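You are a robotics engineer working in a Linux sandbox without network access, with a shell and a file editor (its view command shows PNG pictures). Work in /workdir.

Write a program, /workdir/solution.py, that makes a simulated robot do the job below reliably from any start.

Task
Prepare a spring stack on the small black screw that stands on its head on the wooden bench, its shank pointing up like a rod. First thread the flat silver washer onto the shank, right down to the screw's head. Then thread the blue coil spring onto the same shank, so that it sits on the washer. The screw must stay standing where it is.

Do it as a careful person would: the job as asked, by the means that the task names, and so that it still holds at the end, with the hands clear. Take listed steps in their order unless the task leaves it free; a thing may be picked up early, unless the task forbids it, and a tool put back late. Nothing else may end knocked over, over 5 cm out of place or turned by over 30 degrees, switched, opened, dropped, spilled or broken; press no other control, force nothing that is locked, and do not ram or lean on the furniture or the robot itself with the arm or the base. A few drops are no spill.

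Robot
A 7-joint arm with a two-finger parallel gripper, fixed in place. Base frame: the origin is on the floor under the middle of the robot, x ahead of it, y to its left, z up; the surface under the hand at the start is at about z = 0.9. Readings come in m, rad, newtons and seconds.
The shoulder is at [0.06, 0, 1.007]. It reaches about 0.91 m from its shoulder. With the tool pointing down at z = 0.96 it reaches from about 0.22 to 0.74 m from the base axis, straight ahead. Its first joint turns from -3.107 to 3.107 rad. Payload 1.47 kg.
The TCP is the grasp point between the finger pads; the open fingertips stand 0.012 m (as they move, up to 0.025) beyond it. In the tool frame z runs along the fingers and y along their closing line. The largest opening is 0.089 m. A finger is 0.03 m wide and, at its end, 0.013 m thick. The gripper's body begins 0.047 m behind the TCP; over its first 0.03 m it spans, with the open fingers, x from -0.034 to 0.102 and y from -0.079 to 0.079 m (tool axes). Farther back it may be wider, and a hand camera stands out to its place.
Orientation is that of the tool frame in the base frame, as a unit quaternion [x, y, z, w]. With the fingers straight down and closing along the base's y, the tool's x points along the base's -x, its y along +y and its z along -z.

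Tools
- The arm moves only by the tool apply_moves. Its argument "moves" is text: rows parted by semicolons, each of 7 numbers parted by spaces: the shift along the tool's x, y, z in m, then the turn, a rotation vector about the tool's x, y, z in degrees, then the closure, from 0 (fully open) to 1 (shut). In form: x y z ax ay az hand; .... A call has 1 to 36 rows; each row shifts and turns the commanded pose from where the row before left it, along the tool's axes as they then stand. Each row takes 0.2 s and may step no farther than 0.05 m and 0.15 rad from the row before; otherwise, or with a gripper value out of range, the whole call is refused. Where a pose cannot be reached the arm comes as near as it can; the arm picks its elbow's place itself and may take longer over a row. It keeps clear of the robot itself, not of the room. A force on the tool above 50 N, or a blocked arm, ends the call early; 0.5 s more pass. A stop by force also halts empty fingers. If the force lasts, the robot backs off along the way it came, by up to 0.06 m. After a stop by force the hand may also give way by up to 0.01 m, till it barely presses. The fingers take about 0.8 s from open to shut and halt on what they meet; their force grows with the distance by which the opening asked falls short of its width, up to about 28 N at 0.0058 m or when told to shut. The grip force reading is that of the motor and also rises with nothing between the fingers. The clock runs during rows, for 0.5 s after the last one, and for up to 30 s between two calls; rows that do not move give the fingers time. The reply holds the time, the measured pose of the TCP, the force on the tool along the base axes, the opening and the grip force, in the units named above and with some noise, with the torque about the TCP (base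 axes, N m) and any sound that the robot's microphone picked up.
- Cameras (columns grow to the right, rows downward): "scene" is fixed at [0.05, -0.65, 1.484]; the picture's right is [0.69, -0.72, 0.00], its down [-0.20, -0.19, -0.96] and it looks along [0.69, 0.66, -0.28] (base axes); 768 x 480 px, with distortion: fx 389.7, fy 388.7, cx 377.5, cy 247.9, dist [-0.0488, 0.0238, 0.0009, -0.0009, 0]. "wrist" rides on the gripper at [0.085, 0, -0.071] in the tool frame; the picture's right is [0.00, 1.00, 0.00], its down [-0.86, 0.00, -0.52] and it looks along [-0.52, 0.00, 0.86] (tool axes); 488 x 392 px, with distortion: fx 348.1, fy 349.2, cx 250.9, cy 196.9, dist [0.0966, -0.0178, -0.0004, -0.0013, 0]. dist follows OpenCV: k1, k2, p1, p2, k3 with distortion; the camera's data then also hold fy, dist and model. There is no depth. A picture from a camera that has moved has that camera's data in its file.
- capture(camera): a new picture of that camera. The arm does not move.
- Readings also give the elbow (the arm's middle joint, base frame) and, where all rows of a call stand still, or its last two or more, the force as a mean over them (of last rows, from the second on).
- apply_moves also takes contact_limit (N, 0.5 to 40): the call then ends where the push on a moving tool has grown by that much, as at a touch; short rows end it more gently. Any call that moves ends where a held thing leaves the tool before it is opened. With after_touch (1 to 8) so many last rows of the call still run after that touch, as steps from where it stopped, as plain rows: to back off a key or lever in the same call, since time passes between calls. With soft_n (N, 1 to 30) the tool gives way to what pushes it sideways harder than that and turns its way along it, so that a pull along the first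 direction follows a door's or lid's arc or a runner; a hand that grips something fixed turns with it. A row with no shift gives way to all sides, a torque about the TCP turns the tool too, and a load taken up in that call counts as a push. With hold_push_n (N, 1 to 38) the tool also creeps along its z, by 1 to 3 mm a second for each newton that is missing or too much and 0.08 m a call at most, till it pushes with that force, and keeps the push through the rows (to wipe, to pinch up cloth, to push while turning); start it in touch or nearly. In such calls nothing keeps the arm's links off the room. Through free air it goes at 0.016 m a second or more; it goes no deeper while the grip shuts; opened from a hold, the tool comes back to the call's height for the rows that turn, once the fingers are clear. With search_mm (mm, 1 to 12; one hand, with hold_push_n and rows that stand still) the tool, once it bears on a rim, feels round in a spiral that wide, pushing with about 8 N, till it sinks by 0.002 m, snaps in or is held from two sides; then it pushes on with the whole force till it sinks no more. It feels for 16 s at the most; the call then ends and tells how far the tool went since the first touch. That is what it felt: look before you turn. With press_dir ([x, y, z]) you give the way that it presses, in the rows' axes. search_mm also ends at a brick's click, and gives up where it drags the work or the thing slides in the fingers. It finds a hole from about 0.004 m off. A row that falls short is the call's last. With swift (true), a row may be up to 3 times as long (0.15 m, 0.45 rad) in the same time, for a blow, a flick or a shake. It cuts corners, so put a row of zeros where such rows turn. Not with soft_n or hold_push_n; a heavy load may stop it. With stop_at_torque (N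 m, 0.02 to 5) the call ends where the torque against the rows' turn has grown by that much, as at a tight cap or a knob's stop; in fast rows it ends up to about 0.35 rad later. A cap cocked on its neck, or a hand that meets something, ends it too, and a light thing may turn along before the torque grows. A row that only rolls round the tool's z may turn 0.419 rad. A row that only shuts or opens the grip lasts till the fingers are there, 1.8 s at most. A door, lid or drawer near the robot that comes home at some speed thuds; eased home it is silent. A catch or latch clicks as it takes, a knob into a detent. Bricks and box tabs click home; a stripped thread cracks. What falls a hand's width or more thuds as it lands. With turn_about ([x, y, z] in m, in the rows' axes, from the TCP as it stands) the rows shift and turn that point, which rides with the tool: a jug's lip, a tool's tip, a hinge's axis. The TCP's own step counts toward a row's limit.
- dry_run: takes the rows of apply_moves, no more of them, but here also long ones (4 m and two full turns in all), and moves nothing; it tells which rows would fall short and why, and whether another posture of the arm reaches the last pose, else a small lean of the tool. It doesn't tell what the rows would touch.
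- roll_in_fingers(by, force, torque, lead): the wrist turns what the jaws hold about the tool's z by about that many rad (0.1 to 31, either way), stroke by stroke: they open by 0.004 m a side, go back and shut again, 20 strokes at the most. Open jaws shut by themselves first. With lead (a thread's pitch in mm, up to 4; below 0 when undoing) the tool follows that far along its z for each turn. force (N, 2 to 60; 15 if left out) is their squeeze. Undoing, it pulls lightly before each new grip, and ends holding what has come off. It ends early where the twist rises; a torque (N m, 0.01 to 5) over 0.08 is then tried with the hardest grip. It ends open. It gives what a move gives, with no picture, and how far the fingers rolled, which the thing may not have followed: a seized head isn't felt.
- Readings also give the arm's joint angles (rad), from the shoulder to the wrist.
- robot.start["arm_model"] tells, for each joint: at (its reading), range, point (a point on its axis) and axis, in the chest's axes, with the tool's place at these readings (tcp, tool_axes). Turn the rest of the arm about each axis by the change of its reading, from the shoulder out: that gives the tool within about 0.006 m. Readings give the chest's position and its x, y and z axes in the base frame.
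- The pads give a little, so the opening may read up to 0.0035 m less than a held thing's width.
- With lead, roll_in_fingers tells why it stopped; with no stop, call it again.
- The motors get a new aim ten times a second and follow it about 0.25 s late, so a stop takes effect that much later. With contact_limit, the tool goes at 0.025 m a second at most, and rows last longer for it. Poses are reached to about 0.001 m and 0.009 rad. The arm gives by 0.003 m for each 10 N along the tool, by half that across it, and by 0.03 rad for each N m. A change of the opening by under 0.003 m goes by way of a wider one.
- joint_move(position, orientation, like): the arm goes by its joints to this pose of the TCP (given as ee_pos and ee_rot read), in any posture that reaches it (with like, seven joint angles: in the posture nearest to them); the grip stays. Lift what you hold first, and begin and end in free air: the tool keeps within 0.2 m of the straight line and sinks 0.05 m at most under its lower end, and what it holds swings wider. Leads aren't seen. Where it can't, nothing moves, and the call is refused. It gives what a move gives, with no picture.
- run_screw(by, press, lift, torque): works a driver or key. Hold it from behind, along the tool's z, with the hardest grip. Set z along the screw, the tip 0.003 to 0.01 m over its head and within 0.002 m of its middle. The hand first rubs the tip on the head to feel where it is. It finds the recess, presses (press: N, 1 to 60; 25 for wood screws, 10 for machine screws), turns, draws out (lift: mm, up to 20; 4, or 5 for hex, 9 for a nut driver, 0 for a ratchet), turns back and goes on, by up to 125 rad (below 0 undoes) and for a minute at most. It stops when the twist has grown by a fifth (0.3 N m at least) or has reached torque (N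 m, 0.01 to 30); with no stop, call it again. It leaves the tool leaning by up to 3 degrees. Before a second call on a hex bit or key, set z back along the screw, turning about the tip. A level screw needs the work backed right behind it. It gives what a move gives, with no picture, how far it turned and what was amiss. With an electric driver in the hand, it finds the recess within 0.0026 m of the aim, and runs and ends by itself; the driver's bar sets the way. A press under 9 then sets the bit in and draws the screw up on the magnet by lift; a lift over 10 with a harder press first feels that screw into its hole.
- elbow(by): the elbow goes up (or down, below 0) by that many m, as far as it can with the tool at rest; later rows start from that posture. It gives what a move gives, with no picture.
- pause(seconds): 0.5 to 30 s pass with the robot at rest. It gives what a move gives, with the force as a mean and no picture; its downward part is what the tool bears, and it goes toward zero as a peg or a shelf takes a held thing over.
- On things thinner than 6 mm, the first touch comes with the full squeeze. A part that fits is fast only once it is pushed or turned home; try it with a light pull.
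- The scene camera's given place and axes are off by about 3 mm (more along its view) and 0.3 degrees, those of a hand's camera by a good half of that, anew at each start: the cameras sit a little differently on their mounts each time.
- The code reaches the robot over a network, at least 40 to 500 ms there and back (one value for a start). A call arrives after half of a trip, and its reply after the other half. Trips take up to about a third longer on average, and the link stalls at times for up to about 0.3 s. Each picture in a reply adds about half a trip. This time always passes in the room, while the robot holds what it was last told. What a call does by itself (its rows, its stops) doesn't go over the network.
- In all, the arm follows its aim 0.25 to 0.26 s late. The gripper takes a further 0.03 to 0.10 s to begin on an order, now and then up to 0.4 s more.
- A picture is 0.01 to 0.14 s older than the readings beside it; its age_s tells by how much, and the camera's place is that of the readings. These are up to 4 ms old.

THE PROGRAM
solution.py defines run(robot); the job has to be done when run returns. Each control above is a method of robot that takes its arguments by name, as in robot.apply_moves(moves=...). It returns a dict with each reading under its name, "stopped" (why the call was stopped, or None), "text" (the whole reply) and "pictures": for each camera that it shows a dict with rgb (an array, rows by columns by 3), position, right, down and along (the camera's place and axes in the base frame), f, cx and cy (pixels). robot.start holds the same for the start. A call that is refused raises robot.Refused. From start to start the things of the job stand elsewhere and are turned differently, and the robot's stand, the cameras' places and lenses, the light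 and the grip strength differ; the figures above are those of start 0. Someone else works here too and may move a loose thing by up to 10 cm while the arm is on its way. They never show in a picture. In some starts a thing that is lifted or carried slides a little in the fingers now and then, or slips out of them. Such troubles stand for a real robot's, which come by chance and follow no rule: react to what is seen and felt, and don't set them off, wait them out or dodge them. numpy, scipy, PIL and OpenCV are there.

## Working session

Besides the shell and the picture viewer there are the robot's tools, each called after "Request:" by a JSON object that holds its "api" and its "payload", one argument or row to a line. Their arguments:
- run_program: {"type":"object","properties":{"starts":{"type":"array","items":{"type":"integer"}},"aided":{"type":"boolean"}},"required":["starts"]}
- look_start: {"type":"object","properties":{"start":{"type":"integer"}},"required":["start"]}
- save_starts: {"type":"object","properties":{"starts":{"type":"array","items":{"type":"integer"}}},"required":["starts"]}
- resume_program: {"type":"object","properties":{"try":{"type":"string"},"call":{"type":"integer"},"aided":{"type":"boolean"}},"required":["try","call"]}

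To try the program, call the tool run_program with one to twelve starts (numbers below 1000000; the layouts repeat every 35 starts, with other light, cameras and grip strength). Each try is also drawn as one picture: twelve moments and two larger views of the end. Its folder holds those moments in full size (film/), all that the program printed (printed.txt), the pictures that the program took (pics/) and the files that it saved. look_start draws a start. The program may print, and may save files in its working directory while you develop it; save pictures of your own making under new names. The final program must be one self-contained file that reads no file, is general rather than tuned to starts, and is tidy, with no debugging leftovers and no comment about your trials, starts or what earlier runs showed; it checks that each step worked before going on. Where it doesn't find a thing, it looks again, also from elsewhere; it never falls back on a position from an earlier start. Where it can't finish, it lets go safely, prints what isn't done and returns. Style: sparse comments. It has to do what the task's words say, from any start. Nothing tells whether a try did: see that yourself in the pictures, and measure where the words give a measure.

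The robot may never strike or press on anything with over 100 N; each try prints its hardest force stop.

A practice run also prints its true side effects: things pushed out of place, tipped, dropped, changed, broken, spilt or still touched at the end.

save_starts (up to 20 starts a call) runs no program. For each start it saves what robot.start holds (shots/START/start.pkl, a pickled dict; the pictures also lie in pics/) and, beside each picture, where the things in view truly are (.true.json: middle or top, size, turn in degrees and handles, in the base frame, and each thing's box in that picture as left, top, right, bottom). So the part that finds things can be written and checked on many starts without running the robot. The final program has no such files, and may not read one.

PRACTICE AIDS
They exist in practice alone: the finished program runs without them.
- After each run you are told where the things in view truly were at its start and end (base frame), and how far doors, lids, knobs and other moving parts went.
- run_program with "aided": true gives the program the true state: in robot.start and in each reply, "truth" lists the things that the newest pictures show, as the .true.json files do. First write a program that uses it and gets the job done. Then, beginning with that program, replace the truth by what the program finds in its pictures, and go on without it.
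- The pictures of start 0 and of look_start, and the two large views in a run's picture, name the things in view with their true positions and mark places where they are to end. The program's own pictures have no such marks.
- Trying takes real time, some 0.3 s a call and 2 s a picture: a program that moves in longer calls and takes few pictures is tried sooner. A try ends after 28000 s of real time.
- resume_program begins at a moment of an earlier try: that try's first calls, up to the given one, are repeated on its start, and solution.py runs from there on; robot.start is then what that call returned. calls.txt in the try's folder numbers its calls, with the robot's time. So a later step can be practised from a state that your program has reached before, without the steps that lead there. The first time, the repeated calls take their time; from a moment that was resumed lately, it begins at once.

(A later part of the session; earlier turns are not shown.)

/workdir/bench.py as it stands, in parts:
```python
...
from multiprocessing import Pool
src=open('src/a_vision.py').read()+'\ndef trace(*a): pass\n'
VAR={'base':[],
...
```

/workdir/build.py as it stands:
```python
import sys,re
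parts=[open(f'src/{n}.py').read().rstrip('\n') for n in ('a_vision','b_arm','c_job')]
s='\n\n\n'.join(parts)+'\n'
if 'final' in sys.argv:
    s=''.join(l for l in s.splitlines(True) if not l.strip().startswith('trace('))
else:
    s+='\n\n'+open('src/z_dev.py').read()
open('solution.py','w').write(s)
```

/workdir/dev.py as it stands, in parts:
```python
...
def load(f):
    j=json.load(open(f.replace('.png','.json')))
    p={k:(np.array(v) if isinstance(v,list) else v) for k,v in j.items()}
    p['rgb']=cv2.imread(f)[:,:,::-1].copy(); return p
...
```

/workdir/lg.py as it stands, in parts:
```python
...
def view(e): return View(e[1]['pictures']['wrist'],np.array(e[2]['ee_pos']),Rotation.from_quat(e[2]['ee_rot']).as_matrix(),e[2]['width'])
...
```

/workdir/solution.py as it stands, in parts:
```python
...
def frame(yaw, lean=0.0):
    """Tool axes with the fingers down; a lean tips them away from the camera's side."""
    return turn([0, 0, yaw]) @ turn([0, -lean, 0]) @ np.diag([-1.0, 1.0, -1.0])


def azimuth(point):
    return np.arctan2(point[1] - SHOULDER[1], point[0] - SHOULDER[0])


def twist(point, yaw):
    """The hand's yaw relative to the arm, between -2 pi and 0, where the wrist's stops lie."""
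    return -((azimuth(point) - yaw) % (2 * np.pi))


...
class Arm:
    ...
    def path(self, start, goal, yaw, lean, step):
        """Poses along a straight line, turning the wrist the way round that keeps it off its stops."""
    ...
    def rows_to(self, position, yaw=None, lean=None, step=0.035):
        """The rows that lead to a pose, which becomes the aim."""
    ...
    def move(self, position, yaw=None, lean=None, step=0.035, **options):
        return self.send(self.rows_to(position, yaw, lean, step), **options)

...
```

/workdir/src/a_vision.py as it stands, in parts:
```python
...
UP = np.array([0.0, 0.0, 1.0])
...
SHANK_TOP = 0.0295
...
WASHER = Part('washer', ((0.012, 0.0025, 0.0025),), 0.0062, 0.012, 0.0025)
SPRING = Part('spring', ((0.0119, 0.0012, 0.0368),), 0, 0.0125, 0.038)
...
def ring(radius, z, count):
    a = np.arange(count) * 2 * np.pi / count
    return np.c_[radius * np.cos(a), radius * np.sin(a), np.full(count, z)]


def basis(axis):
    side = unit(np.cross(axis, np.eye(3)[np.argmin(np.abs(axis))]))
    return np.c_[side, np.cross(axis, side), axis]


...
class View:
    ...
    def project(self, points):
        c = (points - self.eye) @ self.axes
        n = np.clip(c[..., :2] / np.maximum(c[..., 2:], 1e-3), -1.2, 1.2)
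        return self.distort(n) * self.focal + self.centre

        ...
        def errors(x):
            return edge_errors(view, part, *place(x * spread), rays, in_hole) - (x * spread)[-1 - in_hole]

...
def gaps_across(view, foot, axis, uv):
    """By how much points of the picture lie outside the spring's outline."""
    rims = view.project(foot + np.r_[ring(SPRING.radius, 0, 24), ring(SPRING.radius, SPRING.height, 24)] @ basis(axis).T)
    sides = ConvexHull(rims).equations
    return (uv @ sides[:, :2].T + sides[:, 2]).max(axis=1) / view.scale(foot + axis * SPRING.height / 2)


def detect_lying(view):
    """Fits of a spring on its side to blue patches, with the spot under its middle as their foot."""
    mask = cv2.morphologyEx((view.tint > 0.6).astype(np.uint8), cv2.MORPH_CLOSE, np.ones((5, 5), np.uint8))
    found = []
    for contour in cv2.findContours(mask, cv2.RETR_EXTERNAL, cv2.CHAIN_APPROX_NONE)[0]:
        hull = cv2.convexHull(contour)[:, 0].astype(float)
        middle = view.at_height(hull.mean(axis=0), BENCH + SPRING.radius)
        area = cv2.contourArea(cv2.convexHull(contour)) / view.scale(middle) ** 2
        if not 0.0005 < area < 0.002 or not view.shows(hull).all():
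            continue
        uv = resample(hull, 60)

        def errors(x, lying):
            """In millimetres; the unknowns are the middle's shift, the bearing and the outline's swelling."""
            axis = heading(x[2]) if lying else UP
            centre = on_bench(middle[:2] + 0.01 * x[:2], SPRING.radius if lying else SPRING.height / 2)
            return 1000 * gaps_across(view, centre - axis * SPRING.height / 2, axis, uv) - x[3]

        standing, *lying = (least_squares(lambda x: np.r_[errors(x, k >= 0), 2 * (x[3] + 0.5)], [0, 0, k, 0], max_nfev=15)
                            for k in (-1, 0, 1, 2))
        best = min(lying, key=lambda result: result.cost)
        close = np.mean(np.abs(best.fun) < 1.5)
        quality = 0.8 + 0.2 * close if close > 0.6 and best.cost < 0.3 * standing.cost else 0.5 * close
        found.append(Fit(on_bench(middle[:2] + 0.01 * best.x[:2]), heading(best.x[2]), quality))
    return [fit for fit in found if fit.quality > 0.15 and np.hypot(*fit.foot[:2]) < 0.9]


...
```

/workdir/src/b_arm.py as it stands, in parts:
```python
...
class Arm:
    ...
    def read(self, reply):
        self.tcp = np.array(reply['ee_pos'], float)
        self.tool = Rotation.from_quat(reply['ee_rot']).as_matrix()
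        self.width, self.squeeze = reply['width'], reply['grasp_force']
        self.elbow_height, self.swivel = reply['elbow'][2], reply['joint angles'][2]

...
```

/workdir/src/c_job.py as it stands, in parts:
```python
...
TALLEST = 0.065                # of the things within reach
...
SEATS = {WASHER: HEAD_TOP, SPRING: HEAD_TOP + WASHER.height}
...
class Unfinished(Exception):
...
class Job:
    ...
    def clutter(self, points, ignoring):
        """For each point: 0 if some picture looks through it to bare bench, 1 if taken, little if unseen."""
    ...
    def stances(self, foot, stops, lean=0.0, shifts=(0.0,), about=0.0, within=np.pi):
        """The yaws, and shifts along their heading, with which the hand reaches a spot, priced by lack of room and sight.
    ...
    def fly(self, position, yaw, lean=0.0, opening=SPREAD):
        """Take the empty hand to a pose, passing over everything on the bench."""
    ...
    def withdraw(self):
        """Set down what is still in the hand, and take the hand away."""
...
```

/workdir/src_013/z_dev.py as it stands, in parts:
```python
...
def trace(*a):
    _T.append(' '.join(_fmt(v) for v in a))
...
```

```bash
cd /workdir && cat src/c_job.py | head -420
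```

```text
TRAVEL = BENCH + 0.14
TALLEST = 0.065                # of the things within reach
CLEARANCE = 0.018              # under a part that is carried
SPREAD = 0.038                 # opening around a part
SLIDE = 0.024                  # by which the spring may sink in the fingers
SQUEEZE = 0.021                # a harder one pops a part out of the fingertips
GRASPS = {WASHER: TIP, SPRING: 0.034}
HOVERS = {WASHER: SPRING.height + 0.007, SPRING: SHANK_TOP + 0.004 + SLIDE}
SEATS = {WASHER: HEAD_TOP, SPRING: HEAD_TOP + WASHER.height}
# From these heights the camera sees the shank's top just as it sees the part, so that its errors cancel.
SIGHTS = {WASHER: SHANK_TOP + 0.002 + TIP, SPRING: 0.085}
STEEP, FLAT = 0.42, -0.95      # the hand's leans before and after it stands a lying spring up

Stance = namedtuple('Stance', 'cost yaw twist lean shift')


class Unfinished(Exception):
    pass


def hand_points(opening, margin):
    """Points on the outside of the fingers, the gripper's body and the wrist, in the tool's frame."""
    points = []
    for z in np.arange(TIP + margin / 2, -0.047, -0.009):
        outer = opening / 2 + 0.013 + 0.4 * max(TIP - z, 0) + margin
        half = 0.015 + margin
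        edge = [(x, outer) for x in np.linspace(-half, half, 6)]
        edge += [(x, y) for x in (-half, 0, half) for y in np.linspace(opening / 2, outer, 3, endpoint=False)]
        points += [(x, side * y, z) for x, y in edge for side in (-1, 1)]
    points += [(x, y, -0.047 + margin / 3) for x in np.linspace(-0.034 - margin, 0.102 + margin, 10)
               for y in np.linspace(-0.079 - margin, 0.079 + margin, 11)]
    points += [(-0.04 - margin, y, z) for y in np.linspace(-0.05, 0.05, 7) for z in np.linspace(-0.06, -0.2, 10)]
    return np.array(points)


def cheapest(stances, liked):
    return min(stances, key=lambda stance: stance.cost + 0.08 * abs(stance.twist - liked), default=None)


def beside_lying(lean):
    """The TCP's place for gripping a lying spring, as (distance along the heading, height)."""
    return -0.022 * np.sin(lean), 0.0026 + 0.015 * abs(np.sin(lean)) + TIP * np.cos(lean)


class Job:
    def __init__(self, robot):
        self.robot = robot
        self.arm = Arm(robot)
        self.views = []
        self.hints = {'screw': [], 'washer': [], 'spring': []}
        self.places = []         # spots that are known to be on the bench
        self.last = {}           # where each part's foot was last
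        self.tried = []          # spots and yaws that the hand has already tried for the present part
        self.screw = None
        self.stacked = []
        self.held = None
        self.grip = None
        self.midplane = 0.0      # the tool's y at which the camera sees the middle between the fingers
        self.skew = 0.0          # correction along the tool's x, learnt where the washer catches on the shank

    # Looking

    def picture(self):
        picture = self.robot.capture(camera='wrist')['pictures']['wrist']
        return View(picture, self.arm.tcp, self.arm.tool, self.arm.width)

    def look(self):
        """Take a picture with the empty hand, and note where loose parts seem to be."""
        view = self.picture()
        self.views.append(view)
        for part in [SPRING] if self.stacked else [SCREW, WASHER, SPRING]:
            self.hints[part.name] = best_first(distinct(find(view, part) + self.hints[part.name]))
        return view

    def forget(self, part, spot):
        self.hints[part.name] = [hint for hint in self.hints[part.name] if apart(hint.foot, spot) > 0.022]

    def vantages(self, last):
        """Poses from which to search: first about a part's last place, then over the whole bench."""
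        if last is not None:
            for angle in (-0.6, -2.7):
                yield on_bench(last, 0.22), azimuth(last) + angle
        for radius, bearings, angle in ((0.47, (0.15, 0.6), -0.6), (0.33, (0.3,), -0.6), (0.47, (1.0, -0.3), -0.9),
                                        (0.55, (-0.1, 0.35, 0.8), -2.4), (0.3, (1.0, 0.0), -1.6)):
            for bearing in bearings:
                yield on_bench(SHOULDER + radius * heading(bearing), 0.32), bearing + angle

    def survey(self):
        poses = list(self.vantages(None))[:3]
        self.arm.jump(*poses[0])
        for pose in poses:
            self.fly(*pose, opening=OPEN)
            self.look()
        self.last = {name: hints[0].foot for name, hints in self.hints.items() if hints}

    def locate(self, part):
        """Where the part rests on the bench, confirmed from close by."""
        vantages = self.vantages(self.last.get(part.name))
        refuted = []
        for _ in range(30):
            hints = [hint for hint in self.hints[part.name]
                     if sum(apart(hint.foot, spot) < 0.02 for spot in refuted) < (2 if hint.quality > 0.6 else 1)]
            if not hints:
                pose = next(vantages, None)
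                if pose is None:
                    break
                self.fly(*pose, opening=OPEN)
                self.look()
                continue
            spot = hints[0].foot
            again = any(apart(spot, other) < 0.02 for other in refuted)
            stance = cheapest(self.stances(spot, [(0, 0.05)]), twist(spot, self.arm.yaw + again * np.pi / 2))
            self.forget(part, spot)
            self.fly(on_bench(spot, TRAVEL - BENCH), stance.yaw if stance else azimuth(spot) - 0.6, opening=OPEN)
            self.look()
            for hint in self.hints[part.name]:
                if apart(hint.foot, spot) < 0.022 and hint.quality > 0.7:
                    trace('located', part.name, hint.foot, hint.axis, hint.quality)
                    return hint
            refuted.append(spot)
        raise Unfinished('the %s was not found' % part.name)

    def look_around(self, spot):
        for angle in (-1.05, -3.14, -5.23):
            self.fly(on_bench(spot, TRAVEL - BENCH), azimuth(spot) + angle, opening=OPEN)
            self.look()

    def inspect(self, height, yaw, lean):
        """Pictures of the screw with the hand above it, then from more steeply, then from another side."""
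        other = yaw + (1.5 if twist(self.screw, yaw) < -np.pi else -1.5)
        for along, height, yaw in ((0, height, yaw), (0.04, 0.095, yaw), (0.02, 0.095, other)):
            self.fly(on_bench(self.screw, height) + along * heading(yaw), yaw, lean)
            yield self.look()

    def sight_screw(self, part, stance):
        """Refit the screw's place to the top of its shank, with the hand turned as it will be for the threading."""
        for view in self.inspect(SIGHTS[part], stance.yaw, stance.lean):
            base, top = view.project(np.array([self.screw, self.screw + SHANK_TOP * UP]))
            for reach in (0.004, 0.01):
                fit = fit_standing(view, SHANK, self.screw, reach, lambda uv, normal: normal @ unit(top - base) > -0.3)
                trace('screw', fit.foot, fit.foot - self.screw, fit.quality)
                if fit.quality > 0.6:
                    self.screw = fit.foot
                    return True
        return False

    def is_seated(self, part, felt=False):
        """Whether the part shows on its seat. Less of it needs to show if it was felt to arrive there."""
        for view in self.inspect(0.095, self.arm.yaw, self.arm.lean):
            select = unhidden(view, SHANK, self.screw, UP) if part is WASHER else None
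            fit = fit_standing(view, part._replace(hole=0), self.screw + SEATS[part] * UP, 0.005, select)
            trace('seated', part.name, fit.foot - self.screw, fit.quality)
            if fit.quality > (0.4 if felt else 0.55) and apart(fit.foot, self.screw) < 0.005:
                return True
        return False

    # Planning

    def clutter(self, points, ignoring):
        """For each point: 0 if some picture looks through it to bare bench, 1 if taken, little if unseen."""
        flat = np.maximum(points.reshape(-1, 3), [-9, -9, BENCH + 0.002])
        cost = 0.01 * (flat[:, 2] < BENCH + TALLEST)
        for view in self.views[:6] + self.views[6:][-14:]:
            doubtful = np.flatnonzero(cost)
            uv = view.project(flat[doubtful])
            shown = view.shows(uv)
            column, row = np.rint(uv[shown]).astype(int).T
            cost[doubtful[shown]] = view.clutter[row, column]
        for part in (SCREW, WASHER, SPRING):
            for hint in self.hints[part.name]:
                if hint.quality > 0.75 and apart(hint.foot, ignoring) > 0.015:
                    near = np.linalg.norm(flat[:, :2] - hint.foot[:2], axis=1) < 0.014
                    cost[near & (flat[:, 2] < BENCH + part.height + 0.002)] = 1
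        return cost.reshape(points.shape[:-1])

    def stances(self, foot, stops, lean=0.0, shifts=(0.0,), about=0.0, within=np.pi):
        """The yaws, and shifts along their heading, with which the hand reaches a spot, priced by lack of room and sight.

        stops lists the TCP's places there as (distance along the heading, height).
        """
        options, places = [], []
        for yaw, shift in product(about + np.linspace(-within, within, 2 * int(np.ceil(within / 0.16)) + 1), shifts):
            points = [on_bench(foot, height) + (along + shift) * heading(yaw) for along, height in stops]
            if abs(twist(foot, yaw) + np.pi) < np.pi - 0.3 and all(self.arm.reaches(p, yaw, lean) for p in points):
                options.append((yaw, twist(foot, yaw), lean, shift))
                places.append(points)
        if not options:
            return []
        yaws, twists, _, shifts = np.transpose(options)
        tools = np.array([frame(yaw, lean) for yaw in yaws])
        costs = 30 * np.abs(shifts) + 2 * np.maximum(np.abs(twists + np.pi) - np.pi + 0.55, 0)
        for spot, yaw in self.tried:
            costs += 0.3 * (apart(spot, foot) < 0.015) * (np.cos(yaws - yaw) > 0.95)
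        sight = np.array([(0.085 * t, y, TIP - 0.12 * t) for t in np.linspace(0.25, 0.8, 12) for y in (-0.01, 0, 0.01)])
        for points, weight in ((hand_points(SPREAD, 0.002), 3), (hand_points(SPREAD, 0.008), 0.8),
                               (hand_points(SPREAD, 0.018), 0.2), (sight, 0.7)):
            spread = np.array(places)[:, :, None] + np.einsum('kij,nj->kni', tools, points)[:, None]
            count = self.clutter(spread, foot).sum(axis=(1, 2))
            costs += weight * (np.minimum(count, 2) / 2 + count / 40)
        return [Stance(cost, *option) for cost, option in zip(costs, options)]

    def plan(self, part, foot):
        """Stances for the grasp and for the threading, with little turning between them. None if out of reach."""
        height = GRASPS[part]
        leans = ((0, 0), (0, -0.1)) if part is WASHER else ((0, 0), (-0.12, -0.12), (-0.24, -0.24))
        shifts = (0, -0.007, 0.007) if part is WASHER else (0,)
        options = []
        for first, second in leans:
            picks = self.stances(foot, [(0, height), (0, height + 0.015)], first, shifts)
            threads = self.stances(self.screw, [(0, SEATS[part] + height), (0, SHANK_TOP + 0.008 + height)], second)
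            options += [(a.cost + b.cost + 0.15 * abs(a.twist - b.twist) + 0.03 * abs(a.twist - twist(foot, self.arm.yaw))
                         - 4 * second, a, b) for a, b in product(picks, threads)]
            if options and min(options)[0] < 1:
                break
        trace('plan', min(options, default=None) and [round(float(v), 2) for v in (min(options)[0], *min(options)[1], *min(options)[2])])
        return min(options)[1:] if options else None

    def free_spot(self, near, liked, lean, twists, within):
        """A place and yaw for setting a part down. The bench is there between any two spots known to be on it."""
        spots = [a + t * (b - a) for a, b in combinations([self.screw] + self.places[:3], 2) for t in (0.3, 0.5, 0.75, 1)]
        options = []
        for spot in sorted(spots, key=lambda spot: apart(spot, near)):
            cost = self.clutter(spot + ring(0.015, 0.002, 12), self.screw).sum() / 4 + apart(spot, near)
            cost += 100 * max(0.06 - apart(spot, self.screw), 0)
            for angle in twists:
                for stance in self.stances(spot, [(0, 0.034), (0, 0.06)], lean, about=azimuth(spot) + angle, within=within):
                    options.append((cost + stance.cost + 0.08 * abs(stance.twist - liked), stance.yaw, *spot))
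            if options and min(options)[0] < 0.6:
                break
        if not options:
            raise Unfinished('there is no room to set a part down')
        _, yaw, *spot = min(options)
        trace('spot', min(options)[0], np.array(spot), twist(spot, yaw))
        return np.array(spot), yaw

    # Moving

    def fly(self, position, yaw, lean=0.0, opening=SPREAD):
        """Take the empty hand to a pose, passing over everything on the bench."""
        arm = self.arm
        position = arm.within_reach(position, yaw, lean)
        if (apart(arm.aim, position) > 0.02 or abs(twist(position, yaw) - twist(arm.aim, arm.yaw)) > 0.1
                or abs(lean - arm.lean) > 0.1):
            arm.rise(TRAVEL)
            if abs(arm.swivel) > 0.9:
                trace('SWIVEL', arm.swivel)
                arm.move(arm.within_reach([*arm.aim[:2], BENCH + 0.3], arm.yaw), lean=0.0)
                arm.jump(arm.aim, arm.yaw)
            arm.opening = opening
            arm.move(arm.within_reach([*position[:2], max(position[2], TRAVEL)], yaw, lean), yaw, lean)
        if np.linalg.norm(arm.aim - position) > 0.002 or arm.opening != opening:
            arm.opening = opening
            arm.move(position, yaw, lean, step=0.005, contact_limit=3)
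        return np.linalg.norm(arm.tcp - position) < 0.006

    def holding(self):
        return self.arm.opening + 0.0008 < self.arm.width < 0.027 and self.arm.squeeze > 2.5

    def take_hold(self, part, foot, axis):
        """Note how a part that has just been gripped sits in the hand. False if the fingers missed it."""
        arm = self.arm
        trace('grasp', arm.tcp, arm.width, arm.squeeze)
        if not self.holding():
            return False
        self.held, self.hints[part.name] = part, []
        x, _, z = (foot - arm.tcp) @ arm.tool
        self.grip = Fit(np.array([x, self.midplane, z]), unit(axis @ frame(arm.yaw, arm.lean) * [1, 0, 1]), 1.0)
        return True

    def held_foot(self):
        return self.arm.tcp + self.arm.tool @ self.grip.foot

    def hand_for(self, point):
        """The TCP that puts the held part's foot at a point."""
        return point - frame(self.arm.yaw, self.arm.lean) @ self.grip.foot

    def carry(self, point, yaw, lean):
        """Bring the held part's foot to a point, no higher above the bench than the way there needs."""
        arm, part = self.arm, self.held
        goal = arm.within_reach(point - frame(yaw, lean) @ self.grip.foot, yaw, lean)
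        rims = np.vstack([ring(part.radius + 0.006, z, 12) for z in (0, part.height)])
        body = np.r_[hand_points(0.025, 0.008), self.grip.foot + rims @ basis(self.grip.axis).T]
        swept = np.array([p * [1, 1, 0] + body @ frame(*angles).T for p, *angles in arm.path(arm.aim, goal, yaw, lean, 0.008)])
        lowest = BENCH - swept[..., 2].min() - 0.004
        swept = swept[np.linalg.norm(swept[..., :2] - arm.aim[:2], axis=-1) > 0.028]
        level = max(goal[2], arm.aim[2], lowest + CLEARANCE)
        while level < lowest + TALLEST + 0.005 and (self.clutter(swept + (level - 0.005) * UP, arm.aim) > 0.5).sum() > 2:
            level += 0.012
        trace('carry', level - lowest)
        rows = arm.rows_to(arm.within_reach([*arm.aim[:2], level], arm.yaw, arm.lean), step=0.012) + [arm.row()]
        rows += arm.rows_to(arm.within_reach([*goal[:2], level], yaw, lean), yaw, lean, 0.025)
        if not arm.send(rows):
            return False
        return np.linalg.norm(goal - arm.aim) < 0.003 or arm.move(goal, step=0.005, contact_limit=3)

    def put_down(self, spot, yaw, lean):
        """Set the held part on the bench, by touch."""
        if self.carry(on_bench(spot, CLEARANCE + 0.004), yaw, lean) or self.holding():
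            self.arm.lower(self.hand_for(on_bench(spot, -0.03))[2], 0.002)
        trace('down', self.held_foot())

    def release(self):
        arm = self.arm
        if self.held:
            self.last[self.held.name] = self.held_foot()
            self.held = None
        arm.grip(max(arm.opening, SPREAD), 6)
        arm.rise(arm.aim[2] + 0.05, 0.008)

    # The steps of the job

    def pick(self, part, foot, stance):
        """Grasp a part that stands on the bench. False if it has gone or the grasp failed."""
        arm = self.arm
        height = GRASPS[part]
        shift = stance.shift * heading(stance.yaw)
        if not self.fly(on_bench(foot, TIP + part.height + 0.03) + shift, stance.yaw, stance.lean):
            return False
        for gap in (0.01, None):
            fit = fit_standing(self.look(), part, foot, 0.006)
            trace('pick', part.name, fit.foot, fit.quality)
            if fit.quality < 0.5 or apart(fit.foot, foot) > 0.01:
                return False
            foot = fit.foot
            if gap:
                hover = arm.within_reach(on_bench(foot, TIP + part.height + gap) + shift, stance.yaw, stance.lean)
                if not arm.move(hover, step=0.005, contact_limit=3):
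                    return False
        if part is WASHER:
            # It is thin, so the fingertips have to bear on the bench while they close.
            arm.opening = 0.034
            arm.move(on_bench(foot, height + 0.003) + shift, step=0.003, contact_limit=2)
            if arm.lower(BENCH + height - 0.006, 0.0007) or arm.tcp[2] > BENCH + height + 0.004:
                return False
            arm.grip(arm.opening, rest=4, hold_push_n=14)
            for _ in range(3):
                if arm.grip(SQUEEZE, 5, hold_push_n=14):
                    break
        else:
            if not arm.move(on_bench(foot, height), step=0.004, contact_limit=2):
                return False
            arm.grip(SQUEEZE, 6)
        # The push has left the arm's aim below the bench, which a short lift sets right.
        return self.take_hold(part, foot, UP) and (part is SPRING or arm.rise(arm.aim[2] + 0.015, 0.005))

    def rake(self, foot):
        """Draw a washer that is too far out for a grasp toward the base, with the edge of the leaning fingertips."""
        arm = self.arm
        stops = [(-0.025, 0.029), (-0.025, 0.045), (0.025, 0.029)]
        stance = cheapest(self.stances(foot, stops, -0.42, about=azimuth(foot) + np.pi, within=0.8), -np.pi)
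        if stance is None:
            raise Unfinished('the washer is out of reach')
        start = foot - 0.025 * heading(stance.yaw)
        arrived = self.fly(on_bench(start, 0.045), stance.yaw, stance.lean, opening=0.012)
        if arrived and not arm.lower(BENCH + 0.022, 0.001) and arm.tcp[2] < BENCH + 0.034:
            arm.move(arm.aim + 0.05 * heading(stance.yaw), step=0.004, hold_push_n=4)
            arm.move(arm.aim + 0.008 * UP - 0.003 * heading(stance.yaw))
        trace('raked', arm.tcp)

    def stand_up(self, lying):
        """Grasp a spring that lies on its side, tip the hand over and set the spring on its foot again.

        Where the hand has no room for that grasp, the spring is only laid down in a better place.
        """
        arm = self.arm
        # Its ends look alike, but it will have toppled away from where its foot was.
        footward = lying.axis * (1 if (self.last.get('spring', lying.foot) - lying.foot) @ lying.axis > 0 else -1)
        angle = np.arctan2(footward[1], footward[0])
        options = []
        for lean, flip in [(STEEP, 0), *product((0, -0.3), (0, np.pi))]:
            along, height = beside_lying(lean)
            stances = self.stances(lying.foot, [(along, height), (along, 0.05)], lean, about=angle + flip, within=0.32)
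            options += [(stance.cost + 1.5 * (lean != STEEP) + 0.5 * abs(stance.yaw - angle - flip), stance, flip)
                        for stance in stances]
        if not options:
            raise Unfinished('the spring lies out of reach')
        _, stance, flip = min(options)
        trace('standup', min(options)[0], stance.twist, stance.lean, flip, (self.last['spring'] - lying.foot) @ footward)
        if stance.lean == STEEP:
            spot, yaw = self.free_spot(lying.foot, stance.twist, FLAT, (-np.pi, -0.7, 0.7), 0.48)
            target = spot, yaw, FLAT
        else:
            spot, yaw = self.free_spot(lying.foot, twist(lying.foot, angle), STEEP, (-np.pi / 2, np.pi / 2), 0.48)
            target = spot + SPRING.height / 2 * heading(yaw), yaw + flip, 0.0

        self.tried.append((lying.foot, stance.yaw))
        along, height = beside_lying(stance.lean)
        place = on_bench(lying.foot, height) + along * heading(stance.yaw)
        if self.fly(place + 0.035 * UP, stance.yaw, stance.lean, 0.046) and arm.move(place, step=0.004, contact_limit=2):
            arm.grip(SQUEEZE, 8)
            footward = heading(stance.yaw + flip)
            if self.take_hold(SPRING, lying.foot + footward * SPRING.height / 2 + SPRING.radius * UP, -footward):
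                self.put_down(*target)

    def check_grip(self, before, caught):
        """Bring the held part's place in the hand up to date. False if it can't be threaded like that."""
        view = self.picture()
        if not self.holding():
            return False
        if self.held is SPRING:
            shifted = has_shifted(before, view, self.grip)
            self.grip = self.grip._replace(foot=self.grip.foot - shifted * SLIDE * self.grip.axis)
            return not shifted
        fit = fit_held_washer(view, self.grip)
        tilt = np.arctan2(fit.axis[0], -fit.axis[2])
        trace('held', fit.foot, tilt, fit.quality)
        if fit.quality < 0.4:
            return not caught
        if caught and abs(tilt) > 0.1:
            self.skew += 0.0006 * np.sign(tilt)      # the shank is under the side that it has pushed up
        self.grip, self.midplane = self.grip._replace(foot=fit.foot + [self.skew, 0, 0]), fit.foot[1]
        return abs(tilt) < 0.3

    def thread(self, part, stance):
        """Lower the held part over the shank. True if it was felt to come to rest on its seat."""
        arm = self.arm
        before = self.picture() if part is SPRING else None
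        if not self.carry(on_bench(self.screw, HOVERS[part]), stance.yaw, stance.lean):
            return False
        hover = arm.aim[2]
```

```bash
cd /workdir && sed -n 405,520p src/c_job.py; cat src/z_dev.py; cat tr.py summ.py
```

```text
        tilt = np.arctan2(fit.axis[0], -fit.axis[2])
        trace('held', fit.foot, tilt, fit.quality)
        if fit.quality < 0.4:
            return not caught
        if caught and abs(tilt) > 0.1:
            self.skew += 0.0006 * np.sign(tilt)      # the shank is under the side that it has pushed up
        self.grip, self.midplane = self.grip._replace(foot=fit.foot + [self.skew, 0, 0]), fit.foot[1]
        return abs(tilt) < 0.3

    def thread(self, part, stance):
        """Lower the held part over the shank. True if it was felt to come to rest on its seat."""
        arm = self.arm
        before = self.picture() if part is SPRING else None
        if not self.carry(on_bench(self.screw, HOVERS[part]), stance.yaw, stance.lean):
            return False
        hover = arm.aim[2]
        for tries in range(3):
            if not self.check_grip(before, tries > 0):
                break
            above = self.hand_for(self.screw + (SHANK_TOP + 0.002) * UP)
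            arm.move(above + 0.002 * UP, step=0.004, contact_limit=2)
            trace('off', self.held_foot() - self.screw)
            if not self.holding():
                break
            above[:2] += 0.5 * (arm.aim - arm.tcp)[:2]
            rows = arm.rows_to(above, step=0.001) + arm.rows_to(above - (SHANK_TOP + 0.007 - SEATS[part]) * UP, step=0.00085)
            touched = not arm.send(rows, contact_limit=2)
            trace('seat', self.held_foot() - self.screw, touched)
            if not self.holding():
                break
            if touched and self.held_foot()[2] < BENCH + SEATS[part] + 0.008:
                return True
            if not arm.rise(hover, 0.006) or not touched:
                break
        return False

    def attempt(self, part, found):
        """Take the next step with a part that has been found. True if that seems to have seated it."""
        arm = self.arm
        if found.axis[2] < 0.5:
            self.stand_up(found)
            return False
        self.last[part.name] = found.foot
        self.places.append(found.foot)
        plan = self.plan(part, found.foot)
        tight = [spot for spot, stance in zip((found.foot, self.screw), plan or ()) if stance.cost > 1.5]
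        for spot in tight:
            self.look_around(spot)
            plan = self.plan(part, found.foot)
        if plan is None and part is SPRING:
            raise Unfinished('the spring or the screw is out of reach')
        if plan is None:
            self.rake(found.foot)
            return False
        picking, threading = plan
        self.tried += [(found.foot, picking.yaw), (self.screw, threading.yaw)]
        if not self.sight_screw(part, threading):
            if self.stacked:
                raise Unfinished('the screw is no longer seen in its place')
            self.screw = self.locate(SCREW).foot
            return False
        felt = self.pick(part, found.foot, picking) and self.thread(part, threading)
        if not felt and self.held and self.holding():
            now = twist(arm.aim, arm.yaw)
            self.put_down(*self.free_spot(arm.aim, now, picking.lean, [now], 0.64), picking.lean)
        return felt

    def stack(self, part):
        for _ in range(12):
            found = self.locate(part)
            if apart(found.foot, self.screw) < 0.018:
                if self.is_seated(part):
                    break
                raise Unfinished('the %s is caught on the screw' % part.name)
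            felt = self.attempt(part, found)
            self.release()
            if apart(self.arm.tcp, self.screw) < 0.03 and self.is_seated(part, felt):
                break
            trace('retry', part.name, self.last[part.name])
            self.forget(part, found.foot)
            self.look()
        else:
            raise Unfinished('the %s is not on the screw' % part.name)
        self.stacked.append(part)
        self.hints[part.name], self.tried = [], []

    def work(self):
        self.survey()
        self.screw = self.locate(SCREW).foot
        self.stack(WASHER)
        self.stack(SPRING)

    def withdraw(self):
        """Set down what is still in the hand, and take the hand away."""
        arm = self.arm
        if self.held:
            if self.holding():
                self.put_down(self.places[-1], arm.yaw, arm.lean)
            self.release()
        arm.rise(TRAVEL + 0.04)


def run(robot):
    job = Job(robot)
    try:
        job.work()
        print('The washer and the spring are on the screw.')
    except (Unfinished, robot.Refused) as reason:
        print('Not done:', reason)
    job.withdraw()
import pickle as _pk
_T = []
def _fmt(v):
    if isinstance(v, np.ndarray): return str(np.round(v * 1e3, 1).tolist())
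    if isinstance(v, (float, np.floating)): return '%.4f' % v
    return str(v)
def trace(*a):
    _T.append(' '.join(_fmt(v) for v in a))
class _Spy:
    def __init__(s, r): s.r = r; s.start = r.start; s.Refused = r.Refused; s.log = []; s.last = r.start; s.n = 0; s.pics = 0; s.moves = []
    def __getattr__(s, name):
        def f(**kw):
            rep = getattr(s.r, name)(**kw); s.n += 1
            if name == 'capture':
                s.log.append((len(_T), rep, s.last)); trace('  pic', len(s.log) - 1, 'call', s.n, 't', s.last['clock'], np.array(s.last['ee_pos']),
                    *[(t['name'][:6], t['centre'], t['tilt']) for t in rep.get('truth', []) if t['name'] in ('washer', 'cap screw', 'die spring') and len(s.log) > 3])
            else:
                s.last = {k: v for k, v in rep.items() if k != 'pictures'}; s.moves.append((name, kw, s.last))
                if rep['stopped']: trace('  STOP call', s.n, rep['stopped'][:90], np.array(rep['ee_pos']), rep['force'], rep['width'])
            return rep
        return f
_run = run
def run(robot):
    spy = _Spy(robot)
    try:
        _run(spy)
    finally:
        open('trace.txt', 'w').write('\n'.join(_T) + '\n')
        _pk.dump(spy.log, open('log.pkl', 'wb')); _pk.dump(spy.moves, open('moves.pkl', 'wb'))
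        print('t', spy.last['clock'], 'retries', sum(t.startswith('retry') for t in _T))
import sys,re
pat=sys.argv[2] if len(sys.argv)>2 else '.'
lo=int(sys.argv[3]) if len(sys.argv)>3 else 0; hi=int(sys.argv[4]) if len(sys.argv)>4 else 10**9
for i,l in enumerate(open(f'runs/{sys.argv[1]}/trace.txt')):
    if lo<=i<hi and re.search(pat,l):
        l=re.sub(r"; the commanded.*?\[",' [',l.strip()).replace("'",'').replace(', ',' ').replace('the force on the tool changed by as much as was asked','touch').replace('stopped in ','')
        l=re.sub(r'\(cap sc [^)]*\)','',l) if 'S' not in sys.argv[5:] else l
        print(i,re.sub(r'(\.\d\d)\d\d\b',r'\1',l)[:170])
import sys,glob,re
pat=sys.argv[2] if len(sys.argv)>2 else 'left the|retry|seat|carry|grasp'
for d in sorted(glob.glob(f'runs/{sys.argv[1]}*'),key=lambda d:int(d.split('start')[1].split('_')[0])):
    print('==',d,open(d+'/printed.txt').read().strip().replace('\n',' | ')[-200:])
    try:
        for l in open(d+'/trace.txt'):
            if re.search(pat,l): print('  ',re.sub(r"; the commanded.*?\[",' [',l.strip()).replace("'",'').replace(', ',' ')[:200])
    except FileNotFoundError: pass
```

```bash
cd /workdir && ls runs | tail -20; for s in 178 184 219 170 141; do echo == $s; python tr.py 018_start$s 'attempt|held|grasp|thread|caught|seated|stop|down|standup|raked|match' 0 400 | cut -c1-170 | head -50; done
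```

```text
017_start117
017_start129
017_start130
017_start131
017_start134
017_start136
017_start138
017_start139
018_start141
018_start143
018_start149
018_start152
018_start153
018_start159
018_start168
018_start170
018_start178
018_start184
018_start213
018_start219
== 178
8 STOP call 14 row 22: touch [752.4 260.1 929.2] [0.0 0.8 0.5] 0.01
9 raked [711.6 245.2 929.2]
21 STOP call 35 row 9: touch [698.0 242.0 924.7] [-0.6 0.1 0.2] 0.03
22 STOP call 37 row 2: the held thing left the tool [698.3 241.8 925.1] [-0.3 -0.3 0.1] 0.02
23 grasp [699.0 242.0 925.4] 0.02 8.30
25 STOP call 41 row 1: the held thing left the tool [698.6 242.2 940.9] [0.4 -0.1 0.7] 0.02
37 STOP call 59 row 7: touch [699.0 244.3 924.8] [0.3 -0.2 0.7] 0.03
38 grasp [699.8 242.6 925.2] 0.02 8.30
41 held [-1.3 -1.6 25.2] 0.01 0.88
43 STOP call 67 row 35: touch [728.2 157.6 935.2] [-0.6 -0.1 0.1] 0.02
46 seated washer [0.3 0.2 9.5] 1.00
56 grasp [718.6 31.3 934.4] 0.02 12.00
60 match 0.33
62 STOP call 91 row 30: touch [727.3 159.0 947.0] [-0.1 -0.5 0.0] 0.02
65 seated spring [1.0 0.2 12.0] 0.93
== 184
18 STOP call 29 row 21: touch [759.3 231.0 929.0] [-0.6 -0.3 0.3] 0.01
19 raked [718.7 217.1 929.0]
31 STOP call 51 row 7: touch [706.0 212.2 924.7] [0.7 -0.6 1.0] 0.03
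32 grasp [707.0 210.4 925.1] 0.02 9.30
35 held [-0.9 0.8 25.1] 0.00 0.86
37 STOP call 59 row 32: touch [692.5 3.1 935.1] [-0.3 -0.6 0.6] 0.02
40 seated washer [0.3 0.0 9.5] 1.00
50 grasp [793.1 65.5 934.2] 0.02 14.40
54 match 0.87
56 STOP call 83 row 30: touch [691.1 4.3 946.6] [-0.1 -0.4 0.6] 0.02
59 seated spring [0.2 0.3 12.0] 0.95
== 219
14 STOP call 23 row 8: touch [639.0 235.0 924.8] [0.6 -0.2 1.1] 0.03
15 grasp [639.5 233.5 925.4] 0.02 9.90
18 held [1.2 -1.0 25.4] 0.03 0.87
20 STOP call 32 row 32: touch [690.7 3.6 935.3] [0.5 0.1 0.8] 0.02
23 seated washer [0.6 -0.5 9.5] 1.00
45 grasp [777.7 115.5 933.6] 0.02 15.10
48 STOP call 72 row 9: the held thing left the tool [767.1 99.3 989.4] [0.6 -2.3 0.8] 0.02
53 standup 0.00 -0.92 0.42 0 0.03
55 grasp [747.4 143.3 931.5] 0.02 12.30
57 STOP call 84 row 13: touch [701.8 152.4 932.6] [0.3 0.2 0.7] 0.02
58 down [714.6 150.0 900.8]
71 grasp [715.7 147.7 933.5] 0.02 12.40
75 match 0.76
77 STOP call 110 row 30: touch [691.6 3.1 946.5] [-0.4 0.0 -0.2] 0.02
80 seated spring [0.5 -1.1 12.0] 0.90
== 170
21 STOP call 33 row 19: touch [786.5 266.0 929.2] [0.1 0.3 -0.2] 0.01
22 raked [746.1 251.9 929.2]
28 STOP call 45 row 20: touch [755.8 252.3 929.4] [-0.4 0.1 -0.3] 0.01
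29 raked [715.5 237.9 929.1]
41 STOP call 66 row 8: touch [701.6 229.9 924.8] [-0.5 -0.9 0.4] 0.03
42 grasp [702.0 228.1 925.2] 0.02 10.70
45 held [-0.1 -2.1 25.2] 0.05 0.64
47 STOP call 74 row 33: touch [681.1 31.9 935.3] [0.4 0.0 0.4] 0.02
50 seated washer [-0.2 -0.5 9.5] 0.84
60 grasp [495.8 222.1 934.7] 0.02 15.90
64 match 0.50
66 STOP call 99 row 29: touch [680.1 32.2 947.1] [-0.2 0.1 0.9] 0.02
69 seated spring [0.4 -1.1 12.0] 0.69
== 141
23 STOP call 37 row 11: touch [596.4 289.8 924.8] [0.1 -0.4 0.7] 0.03
24 STOP call 39 row 4: the held thing left the tool [596.6 289.2 925.2] [0.7 -0.2 0.8] 0.02
25 grasp [596.9 289.3 925.2] 0.02 7.60
26 STOP call 42 row 2: the held thing left the tool [596.4 288.4 931.6] [-0.7 -0.7 0.8] 0.02
38 STOP call 61 row 9: touch [595.7 288.6 924.7] [-0.8 -0.1 0.5] 0.03
39 grasp [595.1 290.3 925.3] 0.02 9.60
42 held [-2.1 1.4 25.3] 0.01 0.86
44 STOP call 69 row 32: touch [658.9 254.7 935.1] [-0.3 0.1 -0.1] 0.02
47 seated washer [-0.9 0.0 9.5] 1.00
57 grasp [511.5 78.6 934.5] 0.02 12.80
61 match 0.34
63 STOP call 94 row 27: touch [657.5 253.8 948.9] [-0.2 1.0 0.2] 0.02
66 seated spring [-1.6 0.0 12.0] 0.95
```

```bash
cd /workdir && python build.py final && python -m py_compile solution.py && (python -m pyflakes solution.py || echo nopyflakes); grep -n 'trace' solution.py; awk 'length>120{print FILENAME": "FNR": "length}' solution.py; wc -l solution.py; grep -n '#' solution.py
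```

```text
nopyflakes
solution.py: 308: 121
solution.py: 331: 122
solution.py: 702: 122
solution.py: 736: 122
solution.py: 744: 122
solution.py: 750: 124
solution.py: 804: 127
solution.py: 808: 121
solution.py: 905: 121
solution.py: 944: 125
1026 solution.py
15:TIP = 0.025          # fingertips beyond the TCP when the hand is nearly shut
19:# Outlines are coaxial cylinders (radius, bottom, top), measured from the part's foot.
228:    spread = np.r_[spread, 0.3, 0.3]     # the last unknowns are the swellings of hole and outline, as by blur
396:SLACK = 0.004        # kept from the arm's full stretch
397:FOLDED = 0.27        # least distance from the shoulder to the wrist
530:TALLEST = 0.065                # of the things within reach
531:CLEARANCE = 0.018              # under a part that is carried
532:SPREAD = 0.038                 # opening around a part
533:SLIDE = 0.024                  # by which the spring may sink in the fingers
534:SQUEEZE = 0.021                # a harder one pops a part out of the fingertips
538:# From these heights the camera sees the shank's top just as it sees the part, so that its errors cancel.
540:STEEP, FLAT = 0.42, -0.95      # the hand's leans before and after it stands a lying spring up
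579:        self.places = []         # spots that are known to be on the bench
580:        self.last = {}           # where each part's foot was last
581:        self.tried = []          # spots and yaws that the hand has already tried for the present part
586:        self.midplane = 0.0      # the tool's y at which the camera sees the middle between the fingers
587:        self.skew = 0.0          # correction along the tool's x, learnt where the washer catches on the shank
589:    # Looking
682:    # Planning
759:    # Moving
829:    # The steps of the job
848:            # It is thin, so the fingertips have to bear on the bench while they close.
861:        # The push has left the arm's aim below the bench, which a short lift sets right.
883:        # Its ends look alike, but it will have toppled away from where its foot was.
925:            self.skew += 0.0006 * np.sign(tilt)      # the shank is under the side that it has pushed up
python3.13: No module named pyflakes
```

```bash
cd /workdir && ls runs/018_start141 && cat > mvd.py <<'E'
import glob,pickle,numpy as np,re,ast
for d in sorted(glob.glob('runs/01[2-8]*')):
    seen={}
    try: L=open(d+'/trace.txt').read().splitlines()
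    except: continue
    try: log=pickle.load(open(d+'/log.pkl','rb'))
    except: continue
    out=[]
    for k,(n,rep,last) in enumerate(log):
        for t in rep.get('truth',[]):
            c=np.array(t['centre']) if 'centre' in t else None
            if c is None: continue
            key=t['name']
            if key in seen and np.linalg.norm(seen[key][:2]-c[:2])>0.012 and abs(c[2]-seen[key][2])<0.002 and key in('cap screw','washer','die spring'):
                out.append((key,k,round(last['clock']),np.round(np.linalg.norm(seen[key][:2]-c[:2]),3)))
            seen[key]=c
    if out: print(d,out)
E
python mvd.py | sed 's/np.float64//g' | cut -c1-200
```

```text
calls.txt
film
film.png
log.pkl
moves.pkl
pics
printed.txt
solution.py
trace.txt
runs/012_start1 [('washer', 9, 48, (0.057)), ('die spring', 36, 253, (0.056))]
runs/012_start11 [('die spring', 12, 86, (0.069)), ('die spring', 19, 119, (0.054))]
runs/012_start12 [('washer', 8, 51, (0.013)), ('washer', 21, 110, (0.057)), ('die spring', 28, 148, (0.059))]
runs/012_start19 [('washer', 9, 53, (0.055)), ('die spring', 17, 134, (0.106))]
runs/012_start2 [('washer', 9, 42, (0.057)), ('die spring', 27, 129, (0.057))]
runs/012_start4 [('washer', 9, 46, (0.057)), ('die spring', 25, 160, (0.056))]
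runs/012_start9 [('washer', 14, 73, (0.055))]
runs/013_start1 [('die spring', 31, 196, (0.11)), ('die spring', 33, 232, (0.044))]
runs/013_start15 [('washer', 8, 44, (0.097)), ('die spring', 18, 92, (0.09)), ('die spring', 25, 127, (0.166)), ('die spring', 26, 134, (0.017))]
runs/013_start19 [('cap screw', 9, 52, (0.012)), ('die spring', 14, 123, (0.051)), ('die spring', 16, 150, (0.048)), ('die spring', 18, 182, (0.094)), ('die spring', 20, 207, (0.042))]
runs/013_start3 [('washer', 5, 43, (0.032)), ('die spring', 14, 104, (0.1))]
runs/014_start1 [('washer', 8, 49, (0.02))]
runs/014_start3 [('washer', 5, 44, (0.032))]
runs/014_start9 [('washer', 8, 52, (0.068))]
runs/015_start16 [('die spring', 5, 23, (0.07))]
runs/015_start23 [('die spring', 12, 93, (0.079)), ('die spring', 13, 98, (0.013))]
runs/015_start28 [('die spring', 5, 30, (0.049))]
runs/016_start18 [('washer', 7, 37, (0.074))]
runs/016_start20 [('washer', 8, 53, (0.085))]
runs/016_start21 [('washer', 8, 68, (0.083)), ('washer', 14, 107, (0.099))]
runs/016_start28 [('washer', 14, 95, (0.058)), ('washer', 15, 100, (0.016))]
runs/016_start30 [('die spring', 16, 113, (0.058))]
runs/016_start6 [('washer', 8, 57, (0.081))]
runs/016_start8 [('washer', 6, 43, (0.053))]
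runs/017_start107 [('washer', 6, 33, (0.063))]
runs/017_start131 [('washer', 6, 32, (0.058))]
runs/018_start141 [('washer', 5, 31, (0.06))]
runs/018_start143 [('washer', 5, 42, (0.033))]
runs/018_start168 [('die spring', 8, 42, (0.099))]
runs/018_start170 [('washer', 9, 57, (0.077)), ('washer', 12, 92, (0.035)), ('washer', 14, 126, (0.032))]
runs/018_start178 [('washer', 5, 46, (0.032))]
runs/018_start184 [('washer', 6, 35, (0.101)), ('washer', 10, 69, (0.035))]
runs/018_start213 [('washer', 5, 45, (0.033))]
runs/018_start219 [('die spring', 13, 92, (0.051))]
```

```bash
cd /workdir && cp -r src src_018 && python - <<'E'
def rep(f,a,b):
    s=open(f).read(); assert s.count(a)==1,(f,a,s.count(a)); open(f,'w').write(s.replace(a,b))
V='src/a_vision.py'; J='src/c_job.py'
rep(V,"""    rims = view.project(foot + np.r_[ring(SPRING.radius, 0, 24), ring(SPRING.radius, SPRING.height, 24)] @ basis(axis).T)
    sides = ConvexHull(rims).equations
""","""    rims = np.r_[ring(SPRING.radius, 0, 24), ring(SPRING.radius, SPRING.height, 24)]
    sides = ConvexHull(view.project(foot + rims @ basis(axis).T)).equations
""")
rep(V,"""        standing, *lying = (least_squares(lambda x: np.r_[errors(x, k >= 0), 2 * (x[3] + 0.5)], [0, 0, k, 0], max_nfev=15)
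                            for k in (-1, 0, 1, 2))
        best = min(lying, key=lambda result: result.cost)
""","""        def solve(lying, bearing=0):
            return least_squares(lambda x: np.r_[errors(x, lying), 2 * (x[3] + 0.5)], [0, 0, bearing, 0], max_nfev=15)

        standing = solve(False, -1)
        best = min((solve(True, bearing) for bearing in (0, 1, 2)), key=lambda result: result.cost)
""")
rep(V,"def solve(lying, bearing=0):","def solve(lying, bearing):")
rep(J,'''"""The yaws, and shifts along their heading, with which the hand reaches a spot, priced by lack of room and sight.

        stops lists the TCP's places there as (distance along the heading, height).
''','''"""The yaws and shifts with which the hand reaches a spot, priced by lack of room and of sight.

        stops lists the TCP's places there as (distance along the heading, height); shifts add to that distance.
''')
rep(J,"""            threads = self.stances(self.screw, [(0, SEATS[part] + height), (0, SHANK_TOP + 0.008 + height)], second)
            options += [(a.cost + b.cost + 0.15 * abs(a.twist - b.twist) + 0.03 * abs(a.twist - twist(foot, self.arm.yaw))
                         - 4 * second, a, b) for a, b in product(picks, threads)]
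""","""            threads = self.stances(self.screw, [(0, SEATS[part] + height), (0, SHANK_TOP + 0.008 + height)], second)
            options += [(a.cost + b.cost + 0.15 * abs(a.twist - b.twist) + 0.03 * abs(a.twist - now) - 4 * second, a, b)
                        for a, b in product(picks, threads)]
""")
rep(J,"""        options = []
        for first, second in leans:
""","""        now = twist(foot, self.arm.yaw)
        options = []
        for first, second in leans:
""")
rep(J,"""        spots = [a + t * (b - a) for a, b in combinations([self.screw] + self.places[:3], 2) for t in (0.3, 0.5, 0.75, 1)]
""","""        known = [self.screw] + self.places[:3]
        spots = [a + t * (b - a) for a, b in combinations(known, 2) for t in (0.3, 0.5, 0.75, 1)]
""")
rep(J,"""                for stance in self.stances(spot, [(0, 0.034), (0, 0.06)], lean, about=azimuth(spot) + angle, within=within):
""","""                about = azimuth(spot) + angle
                for stance in self.stances(spot, [(0, 0.034), (0, 0.06)], lean, about=about, within=within):
""")
rep(J,"""        swept = np.array([p * [1, 1, 0] + body @ frame(*angles).T for p, *angles in arm.path(arm.aim, goal, yaw, lean, 0.008)])
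""","""        poses = arm.path(arm.aim, goal, yaw, lean, 0.008)
        swept = np.array([position * [1, 1, 0] + body @ frame(*angles).T for position, *angles in poses])
""")
rep(J,"""        while level < lowest + TALLEST + 0.005 and (self.clutter(swept + (level - 0.005) * UP, arm.aim) > 0.5).sum() > 2:
            level += 0.012
""","""        while level < lowest + TALLEST + 0.005:
            if (self.clutter(swept + (level - 0.005) * UP, arm.aim) > 0.5).sum() <= 2:
                break
            level += 0.012
""")
rep(J,"""        if self.fly(place + 0.035 * UP, stance.yaw, stance.lean, 0.046) and arm.move(place, step=0.004, contact_limit=2):
""","""        above = self.fly(place + 0.035 * UP, stance.yaw, stance.lean, 0.046)
        if above and arm.move(place, step=0.004, contact_limit=2):
""")
rep(J,"""            rows = arm.rows_to(above, step=0.001) + arm.rows_to(above - (SHANK_TOP + 0.007 - SEATS[part]) * UP, step=0.00085)
""","""            below = above - (SHANK_TOP + 0.007 - SEATS[part]) * UP
            rows = arm.rows_to(above, step=0.001) + arm.rows_to(below, step=0.00085)
""")
rep(J,"""    except (Unfinished, robot.Refused) as reason:
        print('Not done:', reason)
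    job.withdraw()""","""    except (Unfinished, robot.Refused) as reason:
        missing = [part.name for part in (WASHER, SPRING) if part not in job.stacked]
        print('Not threaded onto the screw: %s (%s).' % (', '.join(missing), reason))
    finally:
        job.withdraw()""")
rep(J,"raise Unfinished('the %s is not on the screw' % part.name)","raise Unfinished('every attempt with the %s failed' % part.name)")
E
python build.py final && python -m py_compile solution.py && awk 'length>120{print FILENAME": "FNR": "length}' solution.py
cat > unused.py <<'E'
import ast,collections
src=open('solution.py').read(); t=ast.parse(src)
loads=collections.Counter(n.id for n in ast.walk(t) if isinstance(n,ast.Name) and isinstance(n.ctx,ast.Load))
attrs=collections.Counter(n.attr for n in ast.walk(t) if isinstance(n,ast.Attribute) and isinstance(n.ctx,ast.Load))
for n in ast.walk(t):
    if isinstance(n,(ast.Import,ast.ImportFrom)):
        for a in n.names:
            if not loads[(a.asname or a.name)]: print('import',a.name)
    if isinstance(n,ast.FunctionDef):
        if not loads[n.name] and not attrs[n.name]: print('func',n.name)
        l={m.id for m in ast.walk(n) if isinstance(m,ast.Name) and isinstance(m.ctx,ast.Load)}
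        for m in ast.walk(n):
            if isinstance(m,ast.Name) and isinstance(m.ctx,ast.Store) and m.id not in l and m.id!='_': print('var',n.name,m.id)
        for a in n.args.args:
            if a.arg not in l and a.arg!='self': print('arg',n.name,a.arg)
    if isinstance(n,ast.Attribute) and isinstance(n.ctx,ast.Store) and not attrs[n.attr]: print('attr',n.attr)
for n in t.body:
    if isinstance(n,ast.Assign):
        for m in ast.walk(n):
            if isinstance(m,ast.Name) and isinstance(m.ctx,ast.Store) and not loads[m.id]: print('const',m.id)
E
python unused.py
```

```text
func run
func __init__
func __init__
func __init__
```

```bash
cd /workdir && python - <<'E'
f='src/c_job.py'; s=open(f).read()
a="""    except (Unfinished, robot.Refused) as reason:
        missing = [part.name for part in (WASHER, SPRING) if part not in job.stacked]
        print('Not threaded onto the screw: %s (%s).' % (', '.join(missing), reason))
    finally:
        job.withdraw()"""
b="""    except Exception as reason:
        missing = [part.name for part in (WASHER, SPRING) if part not in job.stacked]
        print('Not threaded onto the screw: %s (%s).' % (', '.join(missing), reason))
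    job.withdraw()"""
assert a in s; open(f,'w').write(s.replace(a,b))
E
python build.py final && python -m py_compile solution.py && tail -32 solution.py && cp solution.py final_019.py
```

```text
            self.forget(part, found.foot)
            self.look()
        else:
            raise Unfinished('every attempt with the %s failed' % part.name)
        self.stacked.append(part)
        self.hints[part.name], self.tried = [], []

    def work(self):
        self.survey()
        self.screw = self.locate(SCREW).foot
        self.stack(WASHER)
        self.stack(SPRING)

    def withdraw(self):
        """Set down what is still in the hand, and take the hand away."""
        arm = self.arm
        if self.held:
            if self.holding():
                self.put_down(self.places[-1], arm.yaw, arm.lean)
            self.release()
        arm.rise(TRAVEL + 0.04)


def run(robot):
    job = Job(robot)
    try:
        job.work()
        print('The washer and the spring are on the screw.')
    except Exception as reason:
        missing = [part.name for part in (WASHER, SPRING) if part not in job.stacked]
        print('Not threaded onto the screw: %s (%s).' % (', '.join(missing), reason))
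    job.withdraw()
```

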